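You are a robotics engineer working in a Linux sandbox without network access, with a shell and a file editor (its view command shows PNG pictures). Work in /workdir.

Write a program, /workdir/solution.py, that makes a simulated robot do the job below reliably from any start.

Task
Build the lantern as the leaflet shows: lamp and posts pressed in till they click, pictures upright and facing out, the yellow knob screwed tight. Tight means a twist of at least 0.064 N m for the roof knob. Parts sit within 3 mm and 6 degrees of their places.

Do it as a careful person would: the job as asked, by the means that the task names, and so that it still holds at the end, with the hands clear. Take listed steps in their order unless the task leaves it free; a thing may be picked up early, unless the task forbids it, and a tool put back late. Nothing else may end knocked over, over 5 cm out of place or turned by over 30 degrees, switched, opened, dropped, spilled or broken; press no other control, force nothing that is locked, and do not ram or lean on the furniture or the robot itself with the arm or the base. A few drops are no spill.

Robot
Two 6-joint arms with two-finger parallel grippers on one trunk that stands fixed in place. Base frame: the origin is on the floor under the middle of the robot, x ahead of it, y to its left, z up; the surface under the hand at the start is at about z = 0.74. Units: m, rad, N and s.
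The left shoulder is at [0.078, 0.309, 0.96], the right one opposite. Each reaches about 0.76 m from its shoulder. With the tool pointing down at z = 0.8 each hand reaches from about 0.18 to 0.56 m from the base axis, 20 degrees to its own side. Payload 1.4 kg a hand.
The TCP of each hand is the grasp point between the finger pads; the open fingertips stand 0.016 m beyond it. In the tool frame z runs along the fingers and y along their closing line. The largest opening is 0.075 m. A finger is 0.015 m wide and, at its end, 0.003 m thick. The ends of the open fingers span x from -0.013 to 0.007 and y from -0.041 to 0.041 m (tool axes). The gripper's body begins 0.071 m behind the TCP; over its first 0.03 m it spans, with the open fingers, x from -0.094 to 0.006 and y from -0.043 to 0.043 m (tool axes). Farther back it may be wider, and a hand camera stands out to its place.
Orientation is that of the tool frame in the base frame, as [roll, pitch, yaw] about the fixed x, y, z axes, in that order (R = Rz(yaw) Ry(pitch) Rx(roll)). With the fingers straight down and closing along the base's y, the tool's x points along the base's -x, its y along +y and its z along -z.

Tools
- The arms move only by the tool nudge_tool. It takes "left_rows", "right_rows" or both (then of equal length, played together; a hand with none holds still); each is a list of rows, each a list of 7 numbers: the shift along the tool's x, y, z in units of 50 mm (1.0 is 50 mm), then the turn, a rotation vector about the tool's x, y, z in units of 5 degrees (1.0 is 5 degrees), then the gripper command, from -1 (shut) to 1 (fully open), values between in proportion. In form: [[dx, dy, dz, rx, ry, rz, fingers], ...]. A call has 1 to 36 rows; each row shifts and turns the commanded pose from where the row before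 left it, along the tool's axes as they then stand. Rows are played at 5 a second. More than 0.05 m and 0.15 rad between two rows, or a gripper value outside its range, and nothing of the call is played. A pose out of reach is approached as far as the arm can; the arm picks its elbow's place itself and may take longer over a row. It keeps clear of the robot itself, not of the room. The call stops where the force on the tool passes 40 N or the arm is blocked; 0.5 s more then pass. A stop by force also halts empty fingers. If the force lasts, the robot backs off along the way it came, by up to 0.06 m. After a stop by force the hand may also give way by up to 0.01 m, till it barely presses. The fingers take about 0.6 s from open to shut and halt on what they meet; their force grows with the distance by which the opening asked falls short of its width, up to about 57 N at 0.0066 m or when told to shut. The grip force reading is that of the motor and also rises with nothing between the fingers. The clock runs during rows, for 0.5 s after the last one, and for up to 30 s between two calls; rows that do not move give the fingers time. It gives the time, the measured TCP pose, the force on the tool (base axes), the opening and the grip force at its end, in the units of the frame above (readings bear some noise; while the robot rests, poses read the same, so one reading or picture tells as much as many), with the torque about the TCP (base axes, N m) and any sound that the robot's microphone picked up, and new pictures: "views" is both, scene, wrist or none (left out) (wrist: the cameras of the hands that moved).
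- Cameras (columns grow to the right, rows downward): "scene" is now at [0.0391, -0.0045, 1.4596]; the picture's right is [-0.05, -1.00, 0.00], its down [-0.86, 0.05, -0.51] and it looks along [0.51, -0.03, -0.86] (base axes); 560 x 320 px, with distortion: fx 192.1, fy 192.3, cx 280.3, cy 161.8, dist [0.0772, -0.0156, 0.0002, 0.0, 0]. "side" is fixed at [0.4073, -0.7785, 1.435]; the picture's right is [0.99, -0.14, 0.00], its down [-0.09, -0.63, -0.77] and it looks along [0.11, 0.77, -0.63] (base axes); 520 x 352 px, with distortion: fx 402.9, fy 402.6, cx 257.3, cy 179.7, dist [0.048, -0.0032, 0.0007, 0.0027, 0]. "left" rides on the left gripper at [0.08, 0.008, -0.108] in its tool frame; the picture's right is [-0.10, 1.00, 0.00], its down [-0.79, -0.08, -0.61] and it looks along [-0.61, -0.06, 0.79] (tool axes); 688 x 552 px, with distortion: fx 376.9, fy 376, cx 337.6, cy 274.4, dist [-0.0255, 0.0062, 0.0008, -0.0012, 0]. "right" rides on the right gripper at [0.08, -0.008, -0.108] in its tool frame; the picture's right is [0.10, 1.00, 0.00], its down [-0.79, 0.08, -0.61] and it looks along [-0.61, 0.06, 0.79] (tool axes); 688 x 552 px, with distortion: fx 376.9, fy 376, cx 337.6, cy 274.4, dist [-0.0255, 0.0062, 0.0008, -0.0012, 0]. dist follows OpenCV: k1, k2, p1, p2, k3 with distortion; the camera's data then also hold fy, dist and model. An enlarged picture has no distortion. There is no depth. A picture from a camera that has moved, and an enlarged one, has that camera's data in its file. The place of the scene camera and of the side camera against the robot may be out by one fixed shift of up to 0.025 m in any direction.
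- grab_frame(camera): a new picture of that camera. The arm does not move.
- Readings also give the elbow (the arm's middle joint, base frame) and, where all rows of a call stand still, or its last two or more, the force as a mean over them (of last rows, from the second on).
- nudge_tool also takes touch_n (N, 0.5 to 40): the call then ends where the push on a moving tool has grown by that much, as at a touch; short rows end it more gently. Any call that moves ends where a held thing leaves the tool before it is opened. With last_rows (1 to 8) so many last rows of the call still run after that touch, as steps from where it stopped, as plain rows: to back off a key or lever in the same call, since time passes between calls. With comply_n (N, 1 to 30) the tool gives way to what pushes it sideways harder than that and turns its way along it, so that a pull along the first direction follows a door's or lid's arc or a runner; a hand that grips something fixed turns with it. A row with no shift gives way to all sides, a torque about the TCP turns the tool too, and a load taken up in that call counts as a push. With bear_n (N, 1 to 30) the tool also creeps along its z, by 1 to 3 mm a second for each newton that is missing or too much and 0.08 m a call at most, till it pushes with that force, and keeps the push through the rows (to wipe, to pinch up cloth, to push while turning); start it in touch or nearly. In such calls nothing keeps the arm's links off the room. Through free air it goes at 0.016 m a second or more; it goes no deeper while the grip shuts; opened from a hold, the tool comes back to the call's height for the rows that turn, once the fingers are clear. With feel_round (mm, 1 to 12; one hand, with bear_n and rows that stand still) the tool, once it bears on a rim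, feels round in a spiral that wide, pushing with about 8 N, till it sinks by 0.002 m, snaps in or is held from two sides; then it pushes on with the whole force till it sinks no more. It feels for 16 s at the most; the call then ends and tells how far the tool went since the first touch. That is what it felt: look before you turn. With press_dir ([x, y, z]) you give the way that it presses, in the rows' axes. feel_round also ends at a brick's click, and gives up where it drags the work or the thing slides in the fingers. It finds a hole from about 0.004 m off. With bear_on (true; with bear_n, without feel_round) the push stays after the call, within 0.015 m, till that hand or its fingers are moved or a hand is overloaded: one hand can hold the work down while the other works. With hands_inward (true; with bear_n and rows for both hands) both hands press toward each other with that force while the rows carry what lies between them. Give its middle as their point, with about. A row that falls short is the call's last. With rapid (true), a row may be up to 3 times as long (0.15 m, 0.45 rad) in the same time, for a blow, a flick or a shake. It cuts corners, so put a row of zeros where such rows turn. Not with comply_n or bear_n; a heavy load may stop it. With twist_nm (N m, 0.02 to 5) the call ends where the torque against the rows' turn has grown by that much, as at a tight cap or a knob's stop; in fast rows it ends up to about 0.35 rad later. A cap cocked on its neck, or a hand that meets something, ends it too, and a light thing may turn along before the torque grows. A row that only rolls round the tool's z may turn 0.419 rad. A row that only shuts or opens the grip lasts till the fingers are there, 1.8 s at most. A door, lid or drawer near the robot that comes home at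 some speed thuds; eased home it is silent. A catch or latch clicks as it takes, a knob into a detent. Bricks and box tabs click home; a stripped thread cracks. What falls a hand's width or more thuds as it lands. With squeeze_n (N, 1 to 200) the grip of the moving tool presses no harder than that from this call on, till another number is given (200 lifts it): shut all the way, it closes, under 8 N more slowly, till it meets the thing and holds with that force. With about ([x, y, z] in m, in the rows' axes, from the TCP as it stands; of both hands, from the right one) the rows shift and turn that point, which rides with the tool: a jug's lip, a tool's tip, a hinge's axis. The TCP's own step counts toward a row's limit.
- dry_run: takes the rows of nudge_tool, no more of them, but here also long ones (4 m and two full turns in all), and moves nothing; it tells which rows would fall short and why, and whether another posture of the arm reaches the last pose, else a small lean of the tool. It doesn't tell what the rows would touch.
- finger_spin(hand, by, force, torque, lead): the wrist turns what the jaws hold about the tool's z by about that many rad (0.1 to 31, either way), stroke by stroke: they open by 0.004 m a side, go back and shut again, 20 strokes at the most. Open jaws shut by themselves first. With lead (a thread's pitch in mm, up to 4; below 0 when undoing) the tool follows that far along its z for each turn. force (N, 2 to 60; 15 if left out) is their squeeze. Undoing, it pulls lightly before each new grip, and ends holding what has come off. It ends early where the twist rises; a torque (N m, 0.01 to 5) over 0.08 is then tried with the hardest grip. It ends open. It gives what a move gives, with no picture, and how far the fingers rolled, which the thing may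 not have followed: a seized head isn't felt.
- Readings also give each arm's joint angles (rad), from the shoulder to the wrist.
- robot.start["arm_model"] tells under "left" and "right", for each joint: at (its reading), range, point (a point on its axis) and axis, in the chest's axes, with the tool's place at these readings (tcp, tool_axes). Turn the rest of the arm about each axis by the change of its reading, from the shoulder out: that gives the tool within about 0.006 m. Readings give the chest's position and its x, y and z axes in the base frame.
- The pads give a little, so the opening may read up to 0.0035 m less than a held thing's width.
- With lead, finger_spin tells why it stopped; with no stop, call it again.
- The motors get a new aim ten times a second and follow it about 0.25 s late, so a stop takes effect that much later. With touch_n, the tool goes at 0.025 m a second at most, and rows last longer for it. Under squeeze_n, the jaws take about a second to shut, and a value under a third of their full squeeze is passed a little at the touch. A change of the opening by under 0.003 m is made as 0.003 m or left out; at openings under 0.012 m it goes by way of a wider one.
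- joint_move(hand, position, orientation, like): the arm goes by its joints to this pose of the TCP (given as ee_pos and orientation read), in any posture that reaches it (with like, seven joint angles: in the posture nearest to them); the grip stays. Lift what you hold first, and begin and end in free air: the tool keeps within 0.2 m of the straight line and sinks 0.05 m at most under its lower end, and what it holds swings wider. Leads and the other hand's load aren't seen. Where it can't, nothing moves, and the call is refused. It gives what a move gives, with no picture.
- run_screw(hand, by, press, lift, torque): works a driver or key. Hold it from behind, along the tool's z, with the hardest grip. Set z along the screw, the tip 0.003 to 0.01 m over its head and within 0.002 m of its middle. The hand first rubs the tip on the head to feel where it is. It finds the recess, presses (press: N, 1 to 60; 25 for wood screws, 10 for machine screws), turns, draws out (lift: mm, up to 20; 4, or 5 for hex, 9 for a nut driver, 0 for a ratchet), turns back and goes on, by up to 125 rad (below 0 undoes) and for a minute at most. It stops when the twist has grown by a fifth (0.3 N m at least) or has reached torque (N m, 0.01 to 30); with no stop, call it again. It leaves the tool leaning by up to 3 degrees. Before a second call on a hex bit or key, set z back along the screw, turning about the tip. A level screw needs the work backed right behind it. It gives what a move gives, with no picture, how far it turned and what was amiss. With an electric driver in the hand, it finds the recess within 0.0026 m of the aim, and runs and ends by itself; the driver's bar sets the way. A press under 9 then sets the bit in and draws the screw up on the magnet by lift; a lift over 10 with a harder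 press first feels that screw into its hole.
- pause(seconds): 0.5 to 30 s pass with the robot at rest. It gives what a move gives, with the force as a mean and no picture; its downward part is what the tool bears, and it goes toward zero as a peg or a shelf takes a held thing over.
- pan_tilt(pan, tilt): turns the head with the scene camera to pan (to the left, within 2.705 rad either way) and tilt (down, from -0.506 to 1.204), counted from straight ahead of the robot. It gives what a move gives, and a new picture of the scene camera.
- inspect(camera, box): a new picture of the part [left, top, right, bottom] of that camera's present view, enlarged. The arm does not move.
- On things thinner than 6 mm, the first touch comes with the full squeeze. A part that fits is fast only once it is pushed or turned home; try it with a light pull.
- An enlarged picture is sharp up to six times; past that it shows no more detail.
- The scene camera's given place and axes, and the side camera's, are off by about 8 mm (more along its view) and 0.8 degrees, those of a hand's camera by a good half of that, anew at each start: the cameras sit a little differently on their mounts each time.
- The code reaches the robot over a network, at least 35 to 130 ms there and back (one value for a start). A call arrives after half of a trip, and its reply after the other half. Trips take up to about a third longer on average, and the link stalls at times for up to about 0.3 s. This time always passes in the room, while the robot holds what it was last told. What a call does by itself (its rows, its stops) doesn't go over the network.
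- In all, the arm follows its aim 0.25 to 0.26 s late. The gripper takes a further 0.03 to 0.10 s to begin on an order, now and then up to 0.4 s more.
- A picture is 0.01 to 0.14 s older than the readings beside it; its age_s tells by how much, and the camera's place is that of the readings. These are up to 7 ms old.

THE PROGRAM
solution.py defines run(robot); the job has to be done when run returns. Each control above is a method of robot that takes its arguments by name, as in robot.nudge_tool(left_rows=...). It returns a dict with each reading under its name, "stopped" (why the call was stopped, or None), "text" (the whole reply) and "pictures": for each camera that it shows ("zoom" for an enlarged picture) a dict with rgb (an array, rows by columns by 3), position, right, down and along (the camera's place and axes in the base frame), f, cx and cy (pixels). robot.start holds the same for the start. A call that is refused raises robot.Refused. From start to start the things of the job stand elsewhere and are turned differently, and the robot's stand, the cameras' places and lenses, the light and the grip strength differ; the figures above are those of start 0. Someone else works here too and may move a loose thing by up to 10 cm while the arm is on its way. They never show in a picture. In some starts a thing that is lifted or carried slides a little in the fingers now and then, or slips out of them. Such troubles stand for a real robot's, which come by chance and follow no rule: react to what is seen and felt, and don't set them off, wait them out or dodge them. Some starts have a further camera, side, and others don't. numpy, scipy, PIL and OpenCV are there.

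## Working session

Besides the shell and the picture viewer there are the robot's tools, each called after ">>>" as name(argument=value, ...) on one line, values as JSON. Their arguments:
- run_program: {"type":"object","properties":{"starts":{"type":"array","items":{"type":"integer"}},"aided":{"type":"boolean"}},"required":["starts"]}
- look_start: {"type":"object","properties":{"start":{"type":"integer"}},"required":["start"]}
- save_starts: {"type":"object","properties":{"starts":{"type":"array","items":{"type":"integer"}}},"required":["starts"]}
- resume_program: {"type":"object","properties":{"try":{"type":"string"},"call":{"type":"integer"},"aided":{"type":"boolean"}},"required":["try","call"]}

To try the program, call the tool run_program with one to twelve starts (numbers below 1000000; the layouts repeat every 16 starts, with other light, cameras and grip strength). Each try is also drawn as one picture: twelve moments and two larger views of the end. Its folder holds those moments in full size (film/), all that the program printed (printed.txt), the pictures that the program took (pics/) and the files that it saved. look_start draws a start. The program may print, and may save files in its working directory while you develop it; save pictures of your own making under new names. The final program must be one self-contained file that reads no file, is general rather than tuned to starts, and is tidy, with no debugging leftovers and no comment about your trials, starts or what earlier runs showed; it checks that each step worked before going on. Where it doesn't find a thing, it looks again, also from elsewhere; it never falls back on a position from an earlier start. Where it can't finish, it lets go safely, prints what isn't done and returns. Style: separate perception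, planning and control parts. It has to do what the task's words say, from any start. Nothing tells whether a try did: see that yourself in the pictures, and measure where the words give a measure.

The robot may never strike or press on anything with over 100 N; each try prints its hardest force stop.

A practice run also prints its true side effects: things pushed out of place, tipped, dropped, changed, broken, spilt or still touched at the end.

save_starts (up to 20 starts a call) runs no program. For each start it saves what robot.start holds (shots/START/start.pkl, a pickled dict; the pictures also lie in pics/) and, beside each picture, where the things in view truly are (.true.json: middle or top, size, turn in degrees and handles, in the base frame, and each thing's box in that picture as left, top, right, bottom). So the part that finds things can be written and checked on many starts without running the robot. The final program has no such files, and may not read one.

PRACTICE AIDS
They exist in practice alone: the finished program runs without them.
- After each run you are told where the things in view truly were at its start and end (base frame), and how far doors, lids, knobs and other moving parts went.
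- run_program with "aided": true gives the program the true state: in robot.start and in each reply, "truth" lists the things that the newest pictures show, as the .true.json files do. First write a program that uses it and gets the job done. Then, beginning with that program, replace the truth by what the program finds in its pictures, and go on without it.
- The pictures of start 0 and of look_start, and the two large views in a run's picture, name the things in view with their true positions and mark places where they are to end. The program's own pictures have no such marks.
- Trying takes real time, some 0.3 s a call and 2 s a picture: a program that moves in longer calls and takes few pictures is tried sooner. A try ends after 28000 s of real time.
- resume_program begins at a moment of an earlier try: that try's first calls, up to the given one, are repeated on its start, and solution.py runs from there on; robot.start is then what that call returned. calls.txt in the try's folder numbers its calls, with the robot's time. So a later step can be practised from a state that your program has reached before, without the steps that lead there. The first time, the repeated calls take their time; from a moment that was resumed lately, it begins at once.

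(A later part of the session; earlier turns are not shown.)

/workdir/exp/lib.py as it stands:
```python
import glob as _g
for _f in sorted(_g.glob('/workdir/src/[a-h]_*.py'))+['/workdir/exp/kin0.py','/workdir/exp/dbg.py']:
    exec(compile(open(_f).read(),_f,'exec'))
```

```bash
cd /workdir && cat exp/fd.py exp/fb.py exp/arm.py; cat solution.py
```

```text
exec(open('/workdir/exp/lib.py').read())
s,log=pickle.load(open('runs/009_start0/log.pkl','rb'))
log+=pickle.load(open('runs/010_start0/log.pkl','rb'))[1]
ims=[]
def views(*tags): return [(View(c,z),r,t) for tag,c,r,z,t in log if tag in tags]
def init(v,sh,W,C=cov(10,4),cv=()):
    G=inv(v.pose)@W; k=v.f/G[2,3]
    sc,T=slide(v,sh,[G],min(.022*k,200),cv)
    F=Fit(v,sh,G,C,min(.004*k,30),cv,start=T); F=Fit(v,sh,G,C,8,cv,start=F.pose); print('  %.2f %.2f'%(sc,F.share),twist(inv(G)@F.pose)*1e3); return [v,F.pose,cv]
def show(sh,data): ims.extend(draw(v,[(EdgeMatch(v,sh,T,2,cv),T)],1,True) for v,T,cv in data)
def lying(c,yaw,mid): return pose(c,rot(EZ*yaw*DEG)@rot(EY*90*DEG))@pose([0,0,-mid*MM])
if __name__=='__main__':
    def lamp(r=19,h=18,c=.8,pw=12,pl=9.5,pc=1.,pcl=1.2):
        return Shape([Solid(lathe([(r-c,0),(r,c),(r,h-c),(r-c,h)]),'pale'),Solid(block(pw,pw,(-pl+pcl,0))+block(pw-2*pc,pw-2*pc,(-pl,0)),'black'),Solid(lathe([(7,h),(7.5,h+8),(1,43)],12))])
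    D=[init(v,lamp(),lying([.374,.146,.758],-130,17.5)) for v,_,_ in views('lamp')]
    d=fit_dims(lamp,dict(h=18,c=.8,pw=12,pl=9.5,pc=1.,pcl=1.2),D,7,10); show(lamp(**d),D[:2])
    def knob(r=12.7,h=13,r1=6,h1=17.5,r2=8.5,h2=24.5,r3=1,h3=34):
        return Shape([Solid(lathe([(r,0),(r,h),(r1,h1)]),'yellow'),Solid(lathe([(r1,h1),(r2,h2),(r3,h3)]),'yellow')])
    D=[init(v,knob(),lying([.608,.269,.752],148,17)) for v in [x[0] for x in views('knob','post')]+[load_view('runs/004_start0/pics/010_zoom.png')]]
    d=fit_dims(knob,dict(r=12.7,h=13,r1=6,h1=17.5,r2=8.5,h2=24.5,r3=1),D,9,25); show(knob(**d),D[1:3])
    def post(L=92,g=3.8,core=9,pw=10,pl=12,gt=6.5,fl=4,ct=7,pc=1):
        S=[Solid(block(core,core,(0,L-fl))+block(ct,ct,(0,L)),'red'),Solid(block(pw,pw,(-pl+1.2,0))+block(pw-2*pc,pw-2*pc,(-pl,0)),'red')]
        for a in (-1,1):
            for b in (-1,1): S.append(Solid(np.array(block((g/2,8),(g/2,8),(0,L-fl))+block((gt/2,8),(gt/2,8),(0,L)))*(a,b,1),'red'))
        return Shape(S)
    P=pose([.53,.195,.758])
    D=[init(v,post(),P) for v,_,_ in views('post','held')[:2]]
    v=views('posttop')[0][0]; D.append([v,D[0][1],()])
    for v,r,t in views('peg')[::-1]+views('held')[1:]+views('under')[2:3]:
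        r0=views('held')[0][1]; H=inv(read_pose(r0,'left'))@P
        D.append(init(v,post(),read_pose(r,'left')@H))
    D[4][1]=D[3][1]
    d=fit_dims(post,dict(L=92,g=3.8,core=9,pw=10,pl=12,gt=6.5,fl=4,ct=7,pc=1),D,8,8); show(post(**d),[D[0],D[2],D[4],D[5]])
    def roof(sk=110,si=102.5,sh=8,e=3,w1=90,z1=17,w2=58,z2=26,b=26,z3=41,z4=55,sr=4,sz=62.5,st=3):
        S=[Solid(block(132,132,(sh,sh+e))+block(w1,w1,(sh,z1)),'teal'),Solid(block(w1,w1,(sh,z1))+block(w2,w2,(sh,z2))),Solid(block(w2,w2,(sh,z2))+block(b,b,(sh,z3))),Solid(block(b,b,(z3,z4)),'teal'),Solid(lathe([(sr,z4),(sr,sz),(st,65)],24),'grey')]
        for a in (-1,1): S+=[Solid(np.array(block((si/2,sk/2),sk,(0,sh)))*(a,1,1),'teal'),Solid(np.array(block(sk,(si/2,sk/2),(0,sh)))*(1,a,1),'teal')]
        return Shape(S,spacing=3*MM)
    P=pose([.356,-.31,.74],rot(EZ*-94*DEG))
    D=[init(v,roof(),P) for v in [x[0] for x in views('roof','heldroof','stud')]+[load_view('runs/004_start0/pics/005_zoom.png')]]
    H=D[1][1]; v0,r0,_=views('heldroof')[0]; H=inv(read_pose(r0,'right'))@v0.pose@H
    for v,r,t in [views('under')[k] for k in (2,3,5)]: D.append(init(v,roof(),read_pose(r,'right')@H))
    d=fit_dims(roof,dict(sk=110,si=102.5,sh=8,e=3,b=26,z3=41,z4=55,sr=4,sz=62.5,st=3),D,8,12); show(roof(**d),[D[0],D[2],D[4],D[5]])
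    sheet(ims,4,480)
exec(open('/workdir/exp/lib.py').read())
def mk(top=114,h=16,p=42.5,hw=10.6,cw=12.6):
    return Shape([Solid(block(top,top,(-h,0)),'brown'),Solid(block(122,122,(-26,-h)),'brown')],[(0,0,0,cw)]+[(a*p,b*p,0,hw) for a in(-1,1) for b in(-1,1)],spacing=4*MM)
sh=mk(); data=[]
B=pose([.39,-.094,.766],rot(EZ*53*DEG))
for f in ('007','014'):
    v=load_view(f'runs/004_start0/pics/{f}_zoom.png'); t=time.time()
    F=Fit(v,sh,inv(v.pose)@B,cov(15,2),70); print(F.share,F.count,twist(inv(B)@v.pose@F.pose)*1e3,time.time()-t); data.append([v,F.pose,()])
s,log=pickle.load(open('runs/006_start2/log.pkl','rb'))
B=pose([.345,-.028,.766],rot(EZ*-36*DEG))
for i in (2,3,6,8,22,23):
    v=View('right',log[i][3]['pictures']['right'])
    F=Fit(v,sh,inv(v.pose)@B,cov(15,5),40); print(F.share,F.count,twist(inv(B)@v.pose@F.pose)*1e3); data.append([v,F.pose,()])
d=fit_dims(mk,dict(top=114,h=16,p=42.5,hw=10.6,cw=12.6),data,7,8)
sh=mk(**d)
sheet([draw(v,[(EdgeMatch(v,sh,T,2),T)],2,True) for v,T,_ in data[:3]+data[-3:]])
exec(open('/workdir/exp/lib.py').read())
from scipy.optimize import least_squares
np.set_printoptions(precision=1)
def mk(top=114,h=14,p=42.72,hw=10.8,cw=12.8):
    return Shape([Solid(block(top,top,(-h,0)),'brown'),Solid(block(122,122,(-26,-h)),'brown')],[(0,0,0,cw)]+[(a*p,b*p,0,hw) for a in(-1,1) for b in(-1,1)],spacing=4*MM)
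sh=mk()
B=pose([.345,-.028,.766],rot(EZ*-36*DEG))
for run in ('2','18'):
  s,log=pickle.load(open(f'runs/006_start{run}/log.pkl','rb'))
  for side in ('right','left'):
    ch=Chain(s['arm_model'][side],np.array([0,0,.96])); D=[]
    for tag,sd,cmd,r in log:
        if sd!=side or tag!='cal': continue
        v=View(side,r['pictures'][side]); M=read_pose(r,side)
        F=Fit(v,sh,inv(v.pose)@B,cov(15,5),40); F=Fit(v,sh,F.pose,cov(15,5),6)
        if F.share<.75: continue
        X=inv(M)@v.pose; q=ch.ik(M,read_q(r,side))
        Tt=B@inv(F.pose)@inv(X)
        D.append((q,M,X,F.pose,ch.ik(cmd,q)-q,F.share))
        if run=='2' and side=='right': print('%.2f'%F.share,'q',q/DEG,'dp',(Tt[:3,3]-M[:3,3])*1e3,'dR',rotvec(Tt[:3,:3]@M[:3,:3].T)*1e3)
    X=D[0][2]
    def grav(q):
        T,J=ch.fk(q,True); return np.array([0,J[2,1],J[2,2],J[2,3],J[2,4],0])
    def res(x,mode):
        out=[]
        for q,M,_,P,lag,_ in D:
            dq=x[:6].copy()
            if mode>0: dq+=x[15:21]*grav(q)
            if mode>1: dq+=x[21:27]*np.tanh(lag/.004)
            C=ch.fk(q+dq)@X@untwist(x[6:12]); Bb=B@untwist(np.r_[x[12:14],0,0,0,x[14]])
            Bb=untwist(x[27:33])@Bb if mode>2 else Bb
            out.append(twist(inv(Bb)@C@P)*[1e3,1e3,1e3,300,300,300])
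        return np.r_[np.ravel(out),x/np.r_[[.05]*6,[.005]*3,[.01]*3,.0005,.0005,.008,[.1]*6,[.02]*6,[.01]*3,[.03]*3]*.5]
    for mode in range(4):
        o=least_squares(res,np.zeros(33),args=(mode,)); e=o.fun[:-33].reshape(-1,6)
        print(run,side,mode,len(D),'rms',np.sqrt((e**2).mean(0)),'off',o.x[:6]*1e3,'mnt',o.x[6:12]*1e3,'g',o.x[16:20]*1e3,'bl',o.x[21:27]*1e3,'w',o.x[27:]*1e3)
import numpy as np
import cv2
from scipy.spatial import ConvexHull
from scipy.spatial.transform import Rotation

EX, EY, EZ = np.eye(3)
DEG = np.pi / 180
MM = 1e-3


# ---------------------------------------------------------------- geometry

def unit(v):
    v = np.asarray(v, float)
    return v / np.maximum(np.linalg.norm(v, axis=-1, keepdims=True), 1e-12)


def norm(v):
    return float(np.linalg.norm(v))


def wrap(angle, period=2 * np.pi):
    return (angle + period / 2) % period - period / 2


def rot(vector):
    return cv2.Rodrigues(np.asarray(vector, float))[0]


def rotvec(R):
    return Rotation.from_matrix(R[:3, :3]).as_rotvec()


def pose(p=(0, 0, 0), R=None):
    T = np.eye(4)
    T[:3, 3] = p
    if R is not None:
        T[:3, :3] = R[:3, :3]
    return T


def turn(vector):
    return pose(R=rot(vector))


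def inv(T):
    return pose(-T[:3, :3].T @ T[:3, 3], T[:3, :3].T)


def apply(T, points):
    return np.asarray(points, float) @ T[:3, :3].T + T[:3, 3]


def twist(T):
    """Shift and rotation vector of a pose, as six numbers."""
    return np.r_[T[:3, 3], rotvec(T)]


def untwist(x):
    return pose(x[:3], rot(x[3:]))


def blend(A, B, s):
    return A @ untwist(s * twist(inv(A) @ B))


def yaw_of(T):
    return float(np.arctan2(T[1, 0], T[0, 0]))


def tilt_of(T):
    return float(np.arccos(np.clip(T[2, 2], -1, 1)))


def cross(a, b):
    return np.array([a[1] * b[2] - a[2] * b[1], a[2] * b[0] - a[0] * b[2], a[0] * b[1] - a[1] * b[0]])


def angle_about(axis, a, b):
    """The turn about the axis that takes direction a to direction b."""
    return float(np.arctan2(axis @ cross(a, b), a @ b - (a @ axis) * (b @ axis)))


class Chain:
    """Kinematics of one arm: a turning foot, three parallel hinges and a two-joint wrist."""

    def __init__(self, model, chest):
        live = [k for k, (low, high) in enumerate(model['range']) if high > low]
        self.at, self.range = np.array(model['at'])[live], np.array(model['range'])[live]
        self.point = apply(chest, np.array(model['point'])[live])
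        self.axis = unit(np.array(model['axis'])[live]) @ chest[:3, :3].T
        self.tool = chest @ pose(model['tcp'], Rotation.from_matrix(np.array(model['tool_axes']).T).as_matrix())
        self.wrist = self.point[5] + self.axis[5] * ((self.point[4] - self.point[5]) @ self.axis[5])
        self.wrist_in_tool = apply(inv(self.tool), self.wrist)
        self.roll_in_tool = self.tool[:3, :3].T @ self.axis[5]
        self.upper, self.fore = self.point[2] - self.point[1], self.point[3] - self.point[2]
        self.foot = self.point[0]

    def links(self, q):
        """Tool pose, joint points and joint axes at these angles."""
        R, p, points, axes = np.eye(3), np.zeros(3), [], []
        for point, axis, angle in zip(self.point, self.axis, q - self.at):
            points.append(R @ point + p)
            axes.append(R @ axis)
            R = R @ rot(axis * angle)
            p = points[-1] - R @ point
        return pose(p, R) @ self.tool, np.array(points), np.array(axes)

    def forward(self, q):
        return self.links(q)[0]

    def jacobian(self, q, point=None):
        T, points, axes = self.links(q)
        lever = (T[:3, 3] if point is None else point) - points
        return np.vstack([cross(axes.T, lever.T), axes.T])

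    def inverse(self, T):
        """Joint angles with the elbow up, or None beyond the arm's length."""
        wrist, roll = apply(T, self.wrist_in_tool), T[:3, :3] @ self.roll_in_tool
        swing = angle_about(self.axis[0], self.wrist - self.foot, wrist - self.foot)
        R = rot(self.axis[0] * swing)
        hinge = R @ self.axis[1]
        bend = unit(cross(hinge, roll)) * np.sign(cross(self.axis[1], self.axis[5]) @ self.axis[4])
        pitch = angle_about(hinge, R @ self.axis[4], bend)
        hand = rot(hinge * pitch) @ R
        span = wrist - hand @ (self.wrist - self.point[3]) - self.foot - R @ (self.point[1] - self.foot)
        a, b, c = norm(self.upper), norm(self.fore), norm(span)
        if not abs(a - b) < c < a + b:
            return None
        upper = rot(-hinge * np.arccos((a * a + c * c - b * b) / (2 * a * c))) @ span * a / c
        lift = angle_about(hinge, R @ self.upper, upper)
        fore = angle_about(hinge, R @ self.fore, span - upper)
        side = angle_about(bend, hand @ self.axis[5], roll)
        spin = angle_about(roll, rot(bend * side) @ hand @ self.tool[:3, 0], T[:3, 0])
        middle = self.range.mean(1)
        return middle + wrap(self.at + [swing, lift, fore - lift, pitch - fore, side, spin] - middle)

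    def room(self, T):
        """Least angle by which a joint is short of its end, or the elbow of being stretched."""
        q = self.inverse(T)
        if q is None:
            return -1.0
        crook = q[2] - self.at[2] + angle_about(self.axis[1], self.upper, self.fore)
        return float(min((q - self.range[:, 0]).min(), (self.range[:, 1] - q).min(), 0.6 * (crook - 0.3)))


# ---------------------------------------------------------------- shapes

def block(x, y, z):
    """Corners of a box in mm; a single number is a width about zero."""
    spans = [(-v / 2, v / 2) if np.isscalar(v) else v for v in (x, y, z)]
    return [(a, b, c) for a in spans[0] for b in spans[1] for c in spans[2]]


def lathe(profile, sides=48):
    """Points of a turned body in mm, from (radius, height) pairs."""
    angles = np.arange(sides) * 2 * np.pi / sides
    return [(r * np.cos(a), r * np.sin(a), z) for r, z in profile for a in angles]


class Solid:
    """A convex body of one paint, with its faces and edges."""

    def __init__(self, corners_mm, paint=None):
        self.corners = np.array(corners_mm, float) * MM
        self.paint = paint
        hull = ConvexHull(self.corners)
        self.planes = np.unique(hull.equations.round(7), axis=0)
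        self.middle = self.corners.mean(0)
        self.radius = np.linalg.norm(self.corners - self.middle, axis=1).max()
        self.edges = []
        normals = hull.equations[:, :3]
        for i, others in enumerate(hull.neighbors):
            for k, j in enumerate(others):
                if i < j and normals[i] @ normals[j] < 1 - 1e-7:
                    a, b = self.corners[np.delete(hull.simplices[i], k)]
                    self.edges.append((a, b, normals[i], normals[j]))

    def distance(self, points):
        """Signed distance to the nearest face's plane: below zero inside."""
        return (points @ self.planes[:, :3].T + self.planes[:, 3]).max(-1)

    def hides(self, eye, points, grow):
        """Which of the points lie behind this body as seen from the eye."""
        a = self.planes[:, :3] @ eye + self.planes[:, 3] - grow
        b = points @ self.planes[:, :3].T + self.planes[:, 3] - grow
        t = a / np.where(abs(a - b) < 1e-12, 1e-12, a - b)
        enter = np.where(a > 0, np.where(b > 0, 2.0, t), 0.0).max(1)
        leave = np.where((a <= 0) & (b > 0), t, 1.0).min(1)
        return enter < leave


class Shape:
    """Convex bodies and square holes, with sample points along their edges."""

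    def __init__(self, solids, holes=(), spacing=2 * MM):
        self.solids = solids
        self.corners = np.vstack([s.corners for s in solids])
        self.middle = (self.corners.min(0) + self.corners.max(0)) / 2
        self.radius = np.linalg.norm(self.corners - self.middle, axis=1).max()
        edges = [e + (s.paint,) for s in solids if s.paint for e in s.edges]
        for x, y, z, width in holes:
            for n in (EX, EY, -EX, -EY):
                middle = (np.array([x, y, z]) - n * width / 2) * MM
                half = np.cross(EZ, n) * width / 2 * MM
                edges.append((middle - half, middle + half, EZ, n, 'hole'))
        samples, paints = [], []
        for a, b, n1, n2, paint in edges:
            length = norm(b - a)
            count = max(int(length / spacing), min(4, int(length / (1.3 * MM))), 1)
            if length < 2.6 * MM:
                count = 1
            for s in (np.arange(count) + 1) / (count + 1):
                samples.append((a + s * (b - a), unit(b - a), n1, n2))
                paints.append(paint)
        samples = np.array(samples).reshape(-1, 4, 3)
        self.points, self.tangents, self.first, self.second = samples.transpose(1, 0, 2)
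        self.paints = np.array(paints)
        self.sharp = (self.first * self.second).sum(1) < np.cos(55 * DEG)

    def hides(self, T, points, grow):
        """Which points (camera frame) this shape covers when it stands at T."""
        back = inv(T)
        eye, local = back[:3, 3], apply(back, points)
        hidden = np.zeros(len(points), bool)
        rays = unit(local - eye)
        for solid in self.solids:
            miss = np.linalg.norm(np.cross(rays, solid.middle - eye), axis=1)
            near = ~hidden & (miss < solid.radius + 2 * abs(grow))
            if near.any():
                hidden[near] = solid.hides(eye, local[near], grow)
        return hidden

    def visible_edges(self, T):
        """Indices of the samples in sight at T, and which lie on the outline."""
        sight = unit(inv(T)[:3, 3] - self.points)
        a, b = (self.first * sight).sum(1), (self.second * sight).sum(1)
        hole = self.paints == 'hole'
        outline = np.where(hole, a > 0, a * b < 0)
        crease = self.sharp & (np.minimum(a, b) > 0.03)
        index = np.flatnonzero(outline | crease)
        lifted = self.points[index] + 0.05 * MM * unit(self.first + self.second)[index]
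        index = index[~self.hides(T, apply(T, lifted), -0.02 * MM)]
        return index, outline[index]


# ---------------------------------------------------------------- perception: pictures

def ramp(v, zero, one):
    return np.clip((v - zero) / (one - zero), 0, 1)


def likeness(rgb, paint):
    """How much each colour looks like the paint, from 0 to 1."""
    r, g, b = (rgb[..., k] + 1.5 for k in range(3))
    if paint == 'red':
        return ramp(np.maximum(g, b) / r, 0.50, 0.36) * ramp(r, 10, 22)
    if paint in ('brown', 'hole'):
        return (ramp(g / r, 0.74, 0.66) * ramp(g / r, 0.38, 0.48)
                * ramp(b / g, 0.35, 0.5) * ramp(b / g, 1.05, 0.92))
    if paint == 'yellow':
        return ramp(b / g, 0.52, 0.38) * ramp(g / r, 0.55, 0.66) * ramp(g / r, 1.1, 0.98)
    if paint == 'teal':
        return ramp(r / g, 0.8, 0.55) * ramp(b / g, 0.55, 0.7) * ramp(b / g, 1.3, 1.15)
    if paint == 'pale':
        return ramp(b / r, 0.64, 0.76) * ramp(r, 70, 100)
    if paint == 'grey':
        return ramp(b / r, 0.72, 0.88) * ramp(b / r, 1.45, 1.3) * ramp(r, 30, 50)
    if paint == 'dark':
        return ramp(r, 115, 85) * ramp(b / r, 0.48, 0.6) * ramp(g / r, 0.66, 0.74) * ramp(g / r, 1.7, 1.4)
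    return ramp(np.maximum(r, g), 75, 50)


class View:
    """A picture without distortion, and its camera's pose as read."""

    def __init__(self, camera, picture):
        self.camera = camera
        rgb = np.asarray(picture['rgb'], np.uint8)
        self.f, self.centre = picture['f'], np.array([picture['cx'], picture['cy']]) - 0.5
        self.size = np.array(rgb.shape[1::-1])
        if 'dist' in picture:
            lens, ideal = ([[self.f, 0, self.centre[0]], [0, fy, self.centre[1]], [0, 0, 1]]
                           for fy in (picture['fy'], self.f))
            maps = cv2.initUndistortRectifyMap(np.array(lens), np.array(picture['dist'], float), None,
                                               np.array(ideal), rgb.shape[1::-1], cv2.CV_32FC1)
            rgb = cv2.remap(rgb, *maps, cv2.INTER_CUBIC, borderMode=cv2.BORDER_REPLICATE)
        self.rgb = rgb
        axes = np.array([picture['right'], picture['down'], picture['along']]).T
        self.pose = pose(picture['position'], Rotation.from_matrix(axes).as_matrix())
        self.blurs = {}

    def blurred(self, sigma):
        key = round(np.log2(sigma) * 2) / 2
        if key not in self.blurs:
            self.blurs[key] = cv2.GaussianBlur(self.rgb.astype(np.float32), (0, 0), 2 ** key)
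        return self.blurs[key]

    def project(self, points):
        points = np.asarray(points)
        return self.f * points[..., :2] / np.maximum(points[..., 2:], 1e-3) + self.centre

    def rays(self, pixels):
        flat = (np.asarray(pixels, float) - self.centre) / self.f
        return np.concatenate([flat, np.ones_like(flat[..., :1])], -1)

    def holds(self, pixels, margin=3):
        return ((pixels > margin) & (pixels < self.size - 1 - margin)).all(-1)

    def colours(self, pixels, sigma=0.7):
        at = np.asarray(pixels, np.float32).reshape(len(pixels), -1, 2)
        values = cv2.remap(self.blurred(sigma), at[..., 0], at[..., 1], cv2.INTER_LINEAR,
                           borderMode=cv2.BORDER_REPLICATE)
        return values.reshape(np.shape(pixels)[:-1] + (3,))


# ---------------------------------------------------------------- perception: fitting shapes to edges

class EdgeMatch:
    """A shape's visible edge samples, each paired with an edge in the picture."""

    def __init__(self, view, shape, T, reach, covers=(), creases=True):
        index, outline = shape.visible_edges(T)
        points = apply(T, shape.points[index])
        keep = view.holds(view.project(points)) & (points[:, 2] > 0.02) & (outline | creases)
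        for other, place, grow in covers:
            keep[keep] = ~other.hides(place, points[keep], grow)
        index, outline, points = index[keep], outline[keep], points[keep]
        self.view, self.local, self.outline = view, shape.points[index], outline
        self.paints = shape.paints[index]
        self.weight = np.zeros(len(index))
        self.normal = self.found = np.zeros((len(index), 2))
        if len(index):
            pixels = view.project(points)
            along = unit(view.project(points + 1e-4 * shape.tangents[index] @ T[:3, :3].T) - pixels)
            outward = (shape.first + shape.second)[index]
            outward = np.where((self.paints == 'hole')[:, None], shape.second[index], outward)
            outward = view.project(points + 1e-4 * outward @ T[:3, :3].T) - pixels
            normal = along[:, ::-1] * (1, -1)
            self.normal = normal * np.where((normal * outward).sum(1) < 0, -1, 1)[:, None]
            self.found = pixels + self.normal * self.search(pixels, along, reach)[:, None]

    def search(self, pixels, along, reach):
        """Offset of the likeliest colour step along each normal; sets the weights."""
        step = max(1.0, reach / 12)
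        half = int(np.ceil(reach / step)) + 3
        offsets = np.arange(-half, half + 1) * step
        line = pixels[:, None] + offsets[None, :, None] * self.normal[:, None]
        colour = sum(self.view.colours(line + s * step * along[:, None], 0.7 * step) for s in (-1.5, 0, 1.5)) / 3
        slope = np.linalg.norm(colour[:, 2:] - colour[:, :-2], axis=2)
        before, here, after = slope[:, 1:-3], slope[:, 2:-2], slope[:, 3:-1]
        inner, outer = colour[:, 1:-5], colour[:, 5:-1]
        score = np.zeros_like(here)
        for paint in set(self.paints):
            rows = self.paints == paint
            a, b = likeness(inner[rows], paint), likeness(outer[rows], paint)
            if paint == 'hole':
                score[rows] = (0.3 + 0.7 * a) * ramp(outer[rows][..., 0] / (inner[rows][..., 0] + 1), 0.85, 0.6)
            else:
                alike = 0.3 if reach < 5 or paint == 'pale' else 0.0
                score[rows] = np.where(self.outline[rows, None], a * (1 - (1 - alike) * b), 0.6 * a * b)
        score *= ramp(here, 2.5, 12) * here / (here + 8) * ((here >= before) & (here > after))
        best = (score * np.exp(-0.7 * (offsets[3:-3] / reach) ** 2)).argmax(1)
        pick = np.arange(len(best)), best
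        self.weight = np.where(score[pick] > 0.06, score[pick], 0) * np.where(self.paints == 'hole', 3, 1)
        bend = np.minimum(before[pick] - 2 * here[pick] + after[pick], -1e-6)
        return offsets[3:-3][best] + step * np.clip(0.5 * (before[pick] - after[pick]) / bend, -0.5, 0.5)

    def errors(self, T):
        """Distances in pixels from the found edges, and their slopes for a twist of the shape."""
        points = apply(T, self.local)
        error = ((self.view.project(points) - self.found) * self.normal).sum(1)
        depth = points[:, 2:]
        g = np.c_[self.normal, -(self.normal * points[:, :2] / depth).sum(1)] * self.view.f / depth @ T[:3, :3]
        return error, np.c_[g, np.cross(self.local, g)]


class Fit:
    """Pose of a shape in a camera's frame, refined from a guess with the given covariance."""

    def __init__(self, view, shape, guess, covariance, reach, covers=(), start=None):
        prior = np.linalg.inv(covariance)
        T = guess if start is None else start
        reaches = [max(reach, 3.0)]
        while reaches[-1] > 3.0:
            reaches.append(max(3.0, reaches[-1] * 0.6))
        for radius in reaches + [2.0]:
            match = EdgeMatch(view, shape, T, radius, covers, creases=radius < 5)
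            for scale in np.array([0.7, 0.4, 0.25, 0.25]) * radius:
                error, J = match.errors(T)
                weight = match.weight / (1 + (error / scale) ** 2) ** 2
                self.information = (J.T * weight) @ J / (2 * scale) ** 2
                pull = J.T @ (weight * error) / (2 * scale) ** 2 + prior @ twist(inv(guess) @ T)
                T = T @ untwist(-np.linalg.solve(self.information + prior, pull))
        error, J = match.errors(T)
        self.pose, self.match = T, match
        self.slope = J.T @ (weight * error) / (2 * scale) ** 2
        self.agree = (match.weight > 0) & (abs(error) < 1.2)
        self.count = int(self.agree.sum())
        self.share = self.agree[match.outline].sum() / max(1, match.outline.sum())
def read_pose(r,side):
    return pose(r[side+'_ee_pos'],Rotation.from_euler('xyz',r[side+'_orientation']).as_matrix())
def read_q(r,side):
    return np.array(r[side+'_joint angles'])[[0,1,3,4,5,6]]
DOWN=np.diag([-1.,1,-1])
def tool(p,yaw=0,tilt=0):
    return pose(p,rot(EZ*yaw*DEG)@rot(-EY*tilt*DEG)@DOWN)
def rows_between(A,B,g,step=0.045,ang=0.14,n=None):
    x=twist(inv(A)@B)
    n=n or max(1,int(np.ceil(max(norm(x[:3])/step,norm(x[3:])/ang))))
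    out=[];P=A
    for i in range(1,n+1):
        Q=blend(A,B,i/n); d=twist(inv(P)@Q); P=Q
        out.append([float(v) for v in np.r_[d[:3]/0.05,d[3:]/(5*DEG),g]])
    return out
import pickle,time
def run(robot):
    np.set_printoptions(precision=1,suppress=True,linewidth=200)
    s=robot.start; last=s
    log=[]; grip={'left':-1,'right':-1}
    print(list(s)); s=last=robot.pause(seconds=.5);cmd={k:read_pose(s,k) for k in ('left','right')}
    V={k:View(k,robot.grab_frame(camera=k)['pictures'][k]) for k in cmd}
    X={k:inv(read_pose(s,k))@V[k].pose for k in cmd}
    ch={k:Chain(pickle.load(open('/workdir/shots/0/start.pkl','rb'))['arm_model'][k],pose([0,0,.96])) for k in cmd}
    def go(side,T,n=0,g=None):
        nonlocal last
        if g is not None: grip[side]=g
        A=T
        for i in range(n+1):
            last=robot.nudge_tool(**{side+'_rows':rows_between(cmd[side],A,grip[side],.03,.12)+[[0,0,0,0,0,0,grip[side]]]}); cmd[side]=A
            A=pose(T[:3,3]-read_pose(last,side)[:3,3])@A
        print(side,'%.2f'%ch[side].room(T),twist(inv(T)@read_pose(last,side))*1e3,last[side+'_width'],last[side+'_contact_force'],[l for l in last['text'].split('\n') if l.split(':')[0] not in s and 'allow' not in l and 'mean' not in l])
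    def zoom(tag,cam,P,rad):
        C=read_pose(last,cam)@X[cam] if cam in X else V[cam].pose
        c=apply(inv(C),P); uv=V[cam].project(c); k=rad/c[2]*V[cam].f
        box=np.r_[np.maximum(uv-k,0),np.minimum(uv+k,V[cam].size)].astype(int).tolist()
        try: z=robot.inspect(camera=cam, box=box)
        except robot.Refused as e: print(tag,e); return
        log.append((tag,cam,{k:v for k,v in last.items() if k!='pictures'},z['pictures']['zoom'],z['truth']))
    go('right',tool([.33,-.08,.88],80,75)); go('left',tool([.3,.15,1.0],-85,40)); zoom('under','left',apply(cmd['right'],[0,0,.04]),.09)
    go('right',tool([.33,-.08,.88],80,40)); zoom('under','left',apply(cmd['right'],[0,0,.04]),.09)
    zoom('under','left',apply(cmd['right'],[0.05,0.05,.05]),.03)
    go('right',tool([.33,-.08,.93],80,15)); zoom('under','left',apply(cmd['right'],[0,0,.03]),.08)
    pickle.dump((s,log),open('log.pkl','wb'))
```

```bash
cd /workdir && cat mont.py; ls start0/pics runs/009_start0/pics runs/010_start0/pics; python mont.py 2 800 start0/pics/000_scene.png start0/pics/000_side.png start0/pics/000_left.png start0/pics/000_right.png; cat shots/0/pics/*scene.true.json | head -120
```

```text
import sys
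from PIL import Image, ImageDraw
def mont(fs,out,cols=3,w=None):
    ims=[Image.open(f).convert('RGB') for f in fs]
    W=w or max(i.width for i in ims)
    ims=[i.resize((W,int(i.height*W/i.width)),Image.LANCZOS) for i in ims]
    H=max(i.height for i in ims)
    M=Image.new('RGB',(cols*W,((len(ims)+cols-1)//cols)*H))
    for k,(i,f) in enumerate(zip(ims,fs)):
        ImageDraw.Draw(i).text((3,3),f.split('/')[-1],fill=(255,0,255))
        M.paste(i,((k%cols)*W,(k//cols)*H))
    M.save(out)
if __name__=='__main__':
    mont(sys.argv[3:],'/workdir/pics/m.png',int(sys.argv[1]),int(sys.argv[2]) or None)
runs/009_start0/pics:
000_left.json
000_left.png
000_right.json
000_right.png
000_scene.json
000_scene.png
000_side.json
000_side.png
002_zoom.json
002_zoom.png
005_zoom.json
005_zoom.png
007_zoom.json
007_zoom.png
010_zoom.json
010_zoom.png
011_zoom.json
011_zoom.png
014_zoom.json
014_zoom.png
017_zoom.json
017_zoom.png
019_zoom.json
019_zoom.png
020_zoom.json
020_zoom.png
021_zoom.json
021_zoom.png
027_zoom.json
027_zoom.png
029_zoom.json
029_zoom.png
034_zoom.json
034_zoom.png
035_zoom.json
035_zoom.png
038_zoom.json
038_zoom.png
043_zoom.json
043_zoom.png
047_zoom.json
047_zoom.png
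049_zoom.json
049_zoom.png
052_zoom.json
052_zoom.png
057_zoom.json
057_zoom.png
063_zoom.json
063_zoom.png
065_zoom.json
065_zoom.png
067_zoom.json
067_zoom.png

runs/010_start0/pics:
070_left.json
070_left.png
071_right.json
071_right.png
074_zoom.json
074_zoom.png
077_zoom.json
077_zoom.png
078_zoom.json
078_zoom.png
080_zoom.json
080_zoom.png

start0/pics:
000_left.json
000_left.png
000_right.json
000_right.png
000_scene.json
000_scene.png
000_side.json
000_side.png
{"time_s": 0.0, "things": [{"name": "lantern base", "centre": [0.39, -0.094, 0.753], "size": [0.122, 0.122, 0.026], "yaw": 53.0, "tilt": 0, "foot_top_z": [0.74, 0.766], "box": [280, 154, 320, 192]}, {"name": "picture panel", "centre": [0.5, -0.28, 0.789], "size": [0.075, 0.003, 0.09], "yaw": -90.0, "tilt": 0, "foot_top_z": [0.744, 0.834], "box": [331, 134, 355, 147]}, {"name": "picture panel", "centre": [0.56, -0.28, 0.789], "size": [0.075, 0.003, 0.09], "yaw": -90.0, "tilt": 0, "foot_top_z": [0.744, 0.834], "box": [329, 123, 351, 136]}, {"name": "picture panel", "centre": [0.5, -0.39, 0.789], "size": [0.075, 0.003, 0.09], "yaw": -90.0, "tilt": 0, "foot_top_z": [0.744, 0.834], "box": [357, 133, 383, 145]}, {"name": "picture panel", "centre": [0.56, -0.39, 0.789], "size": [0.075, 0.003, 0.09], "yaw": -90.0, "tilt": 0, "foot_top_z": [0.744, 0.834], "box": [353, 122, 377, 134]}, {"name": "lantern roof", "centre": [0.356, -0.31, 0.772], "size": [0.132, 0.132, 0.065], "yaw": -94.0, "tilt": 0, "foot_top_z": [0.74, 0.805], "box": [336, 163, 376, 193]}, {"name": "corner post", "centre": [0.53, 0.195, 0.798], "size": [0.016, 0.016, 0.104], "yaw": -90.0, "tilt": 0, "foot_top_z": [0.746, 0.85], "box": [222, 131, 231, 149]}, {"name": "corner post", "centre": [0.53, 0.145, 0.798], "size": [0.016, 0.016, 0.104], "yaw":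 -90.0, "tilt": 0, "foot_top_z": [0.746, 0.85], "box": [235, 131, 243, 148]}, {"name": "corner post", "centre": [0.53, 0.095, 0.798], "size": [0.016, 0.016, 0.104], "yaw": -90.0, "tilt": 0, "foot_top_z": [0.746, 0.85], "box": [248, 130, 255, 147]}, {"name": "corner post", "centre": [0.53, 0.045, 0.798], "size": [0.016, 0.016, 0.104], "yaw": -90.0, "tilt": 0, "foot_top_z": [0.746, 0.85], "box": [261, 130, 266, 146]}, {"name": "candle lamp", "centre": [0.374, 0.146, 0.758], "size": [0.036, 0.038, 0.051], "yaw": -130.0, "tilt": 90, "foot_top_z": [0.74, 0.776], "box": [233, 173, 245, 183]}, {"name": "roof knob", "centre": [0.608, 0.269, 0.752], "size": [0.025, 0.026, 0.034], "yaw": 148.0, "tilt": 90, "foot_top_z": [0.74, 0.765], "box": [211, 130, 219, 138]}]}
```

View /workdir/pics/m.png

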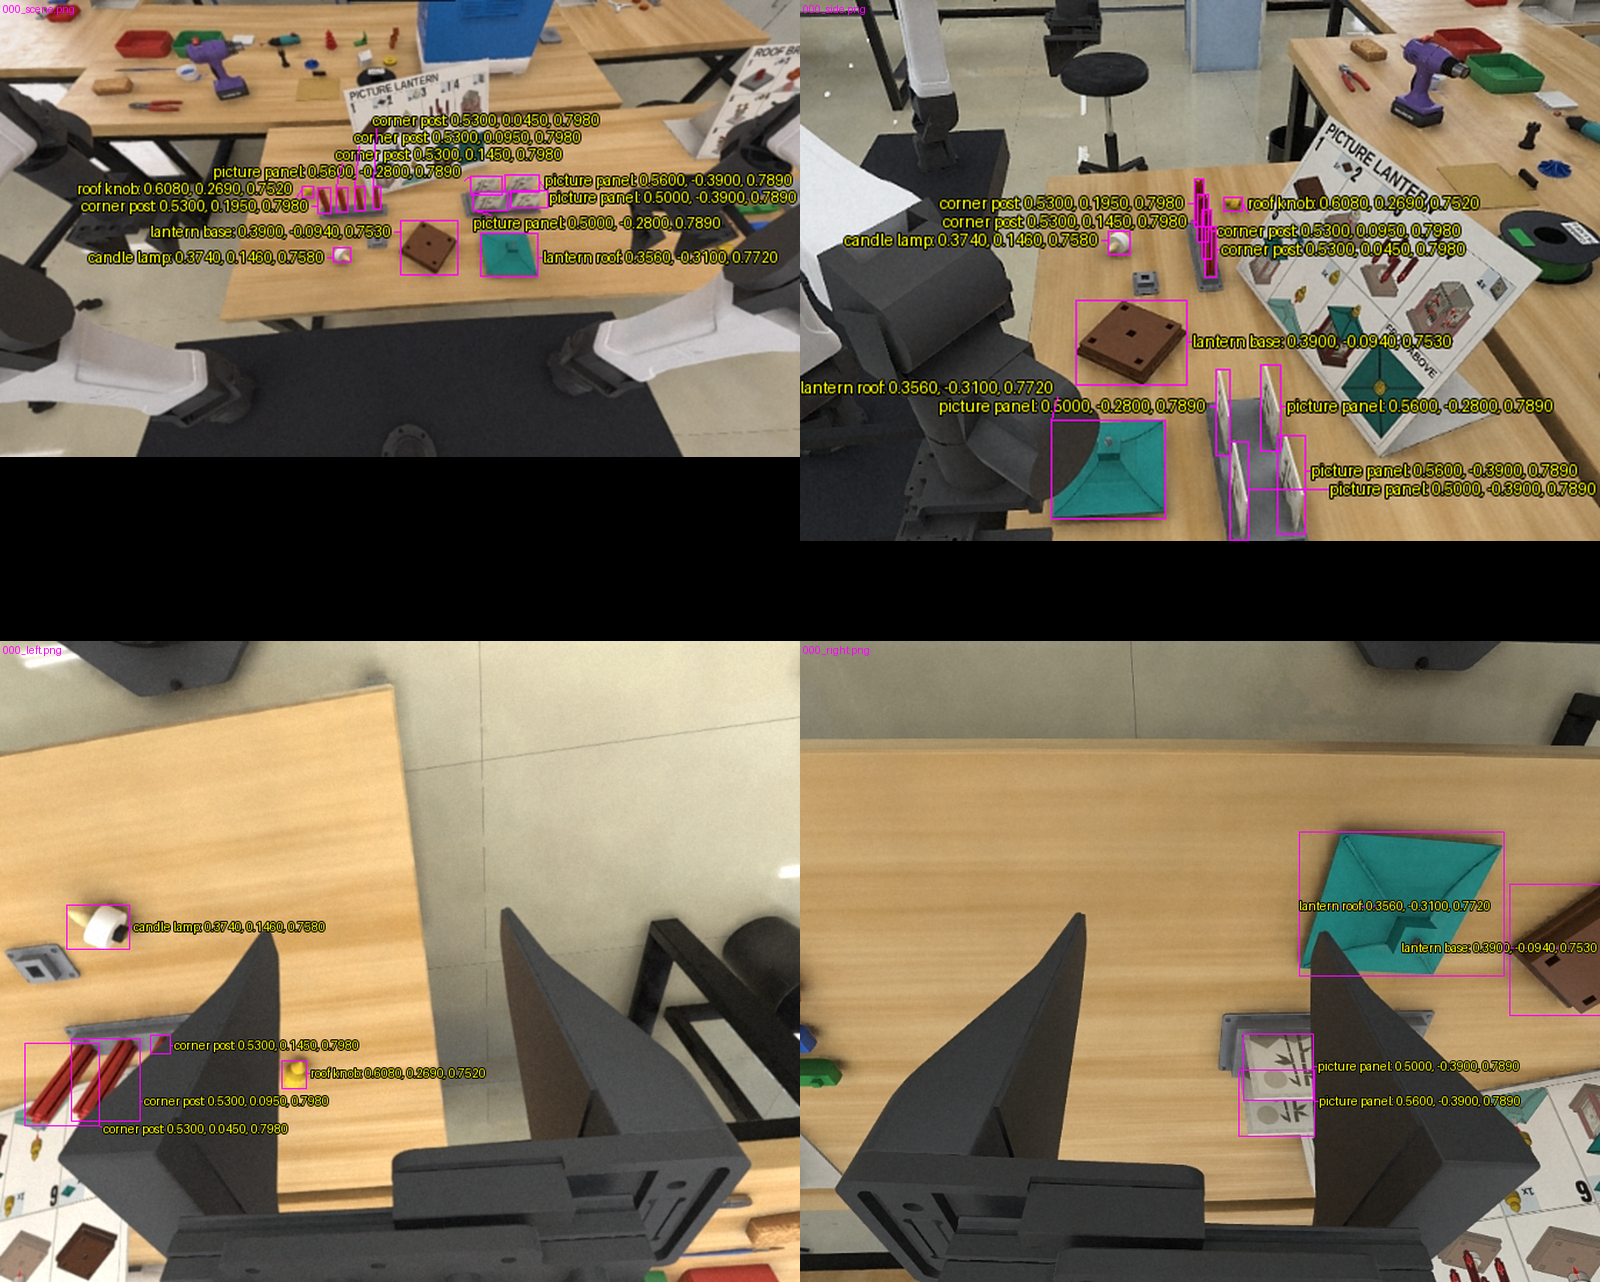

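```bash
cd /workdir && python mont.py 7 280 runs/009_start0/pics/*_zoom.png runs/010_start0/pics/*_zoom.png
```

```text
(no output)
```

View /workdir/pics/m.png

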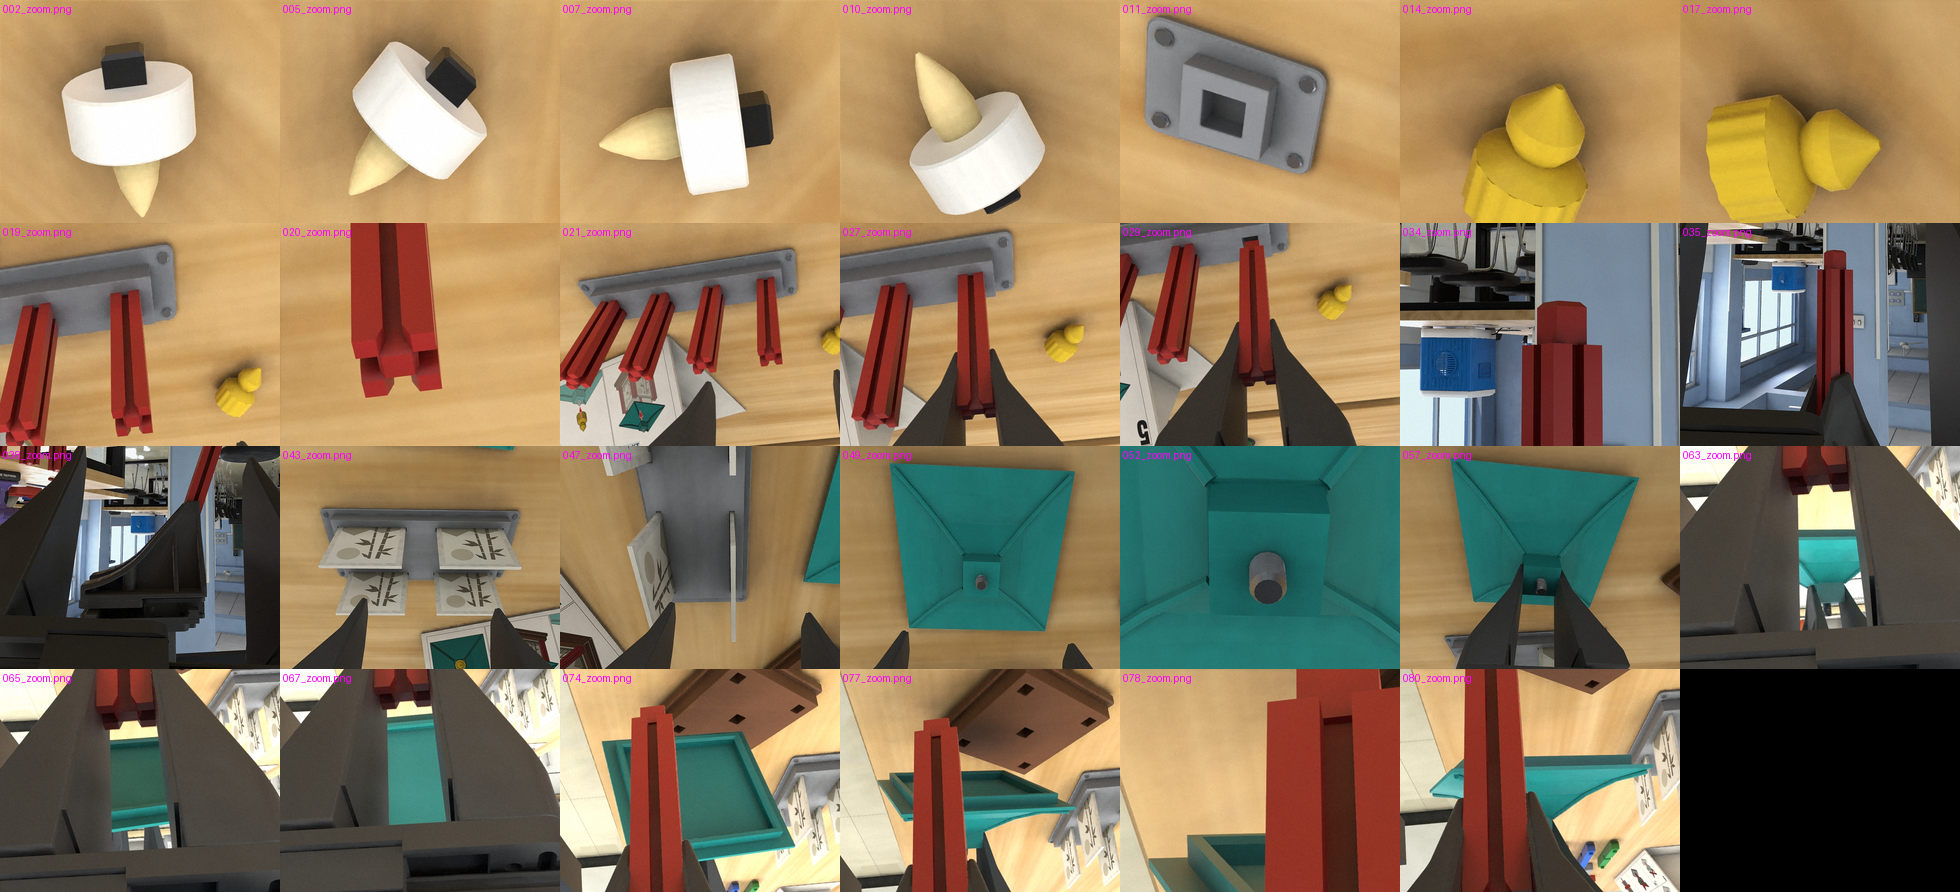

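```bash
cd /workdir && python - <<'E'
from PIL import Image
for k in ('074','077','080'): print(Image.open(f'runs/010_start0/pics/{k}_zoom.png').size)
E
python mont.py 3 688 runs/010_start0/pics/074_zoom.png runs/010_start0/pics/077_zoom.png runs/010_start0/pics/080_zoom.png
```

```text
(688, 548)
(688, 548)
(688, 548)
```

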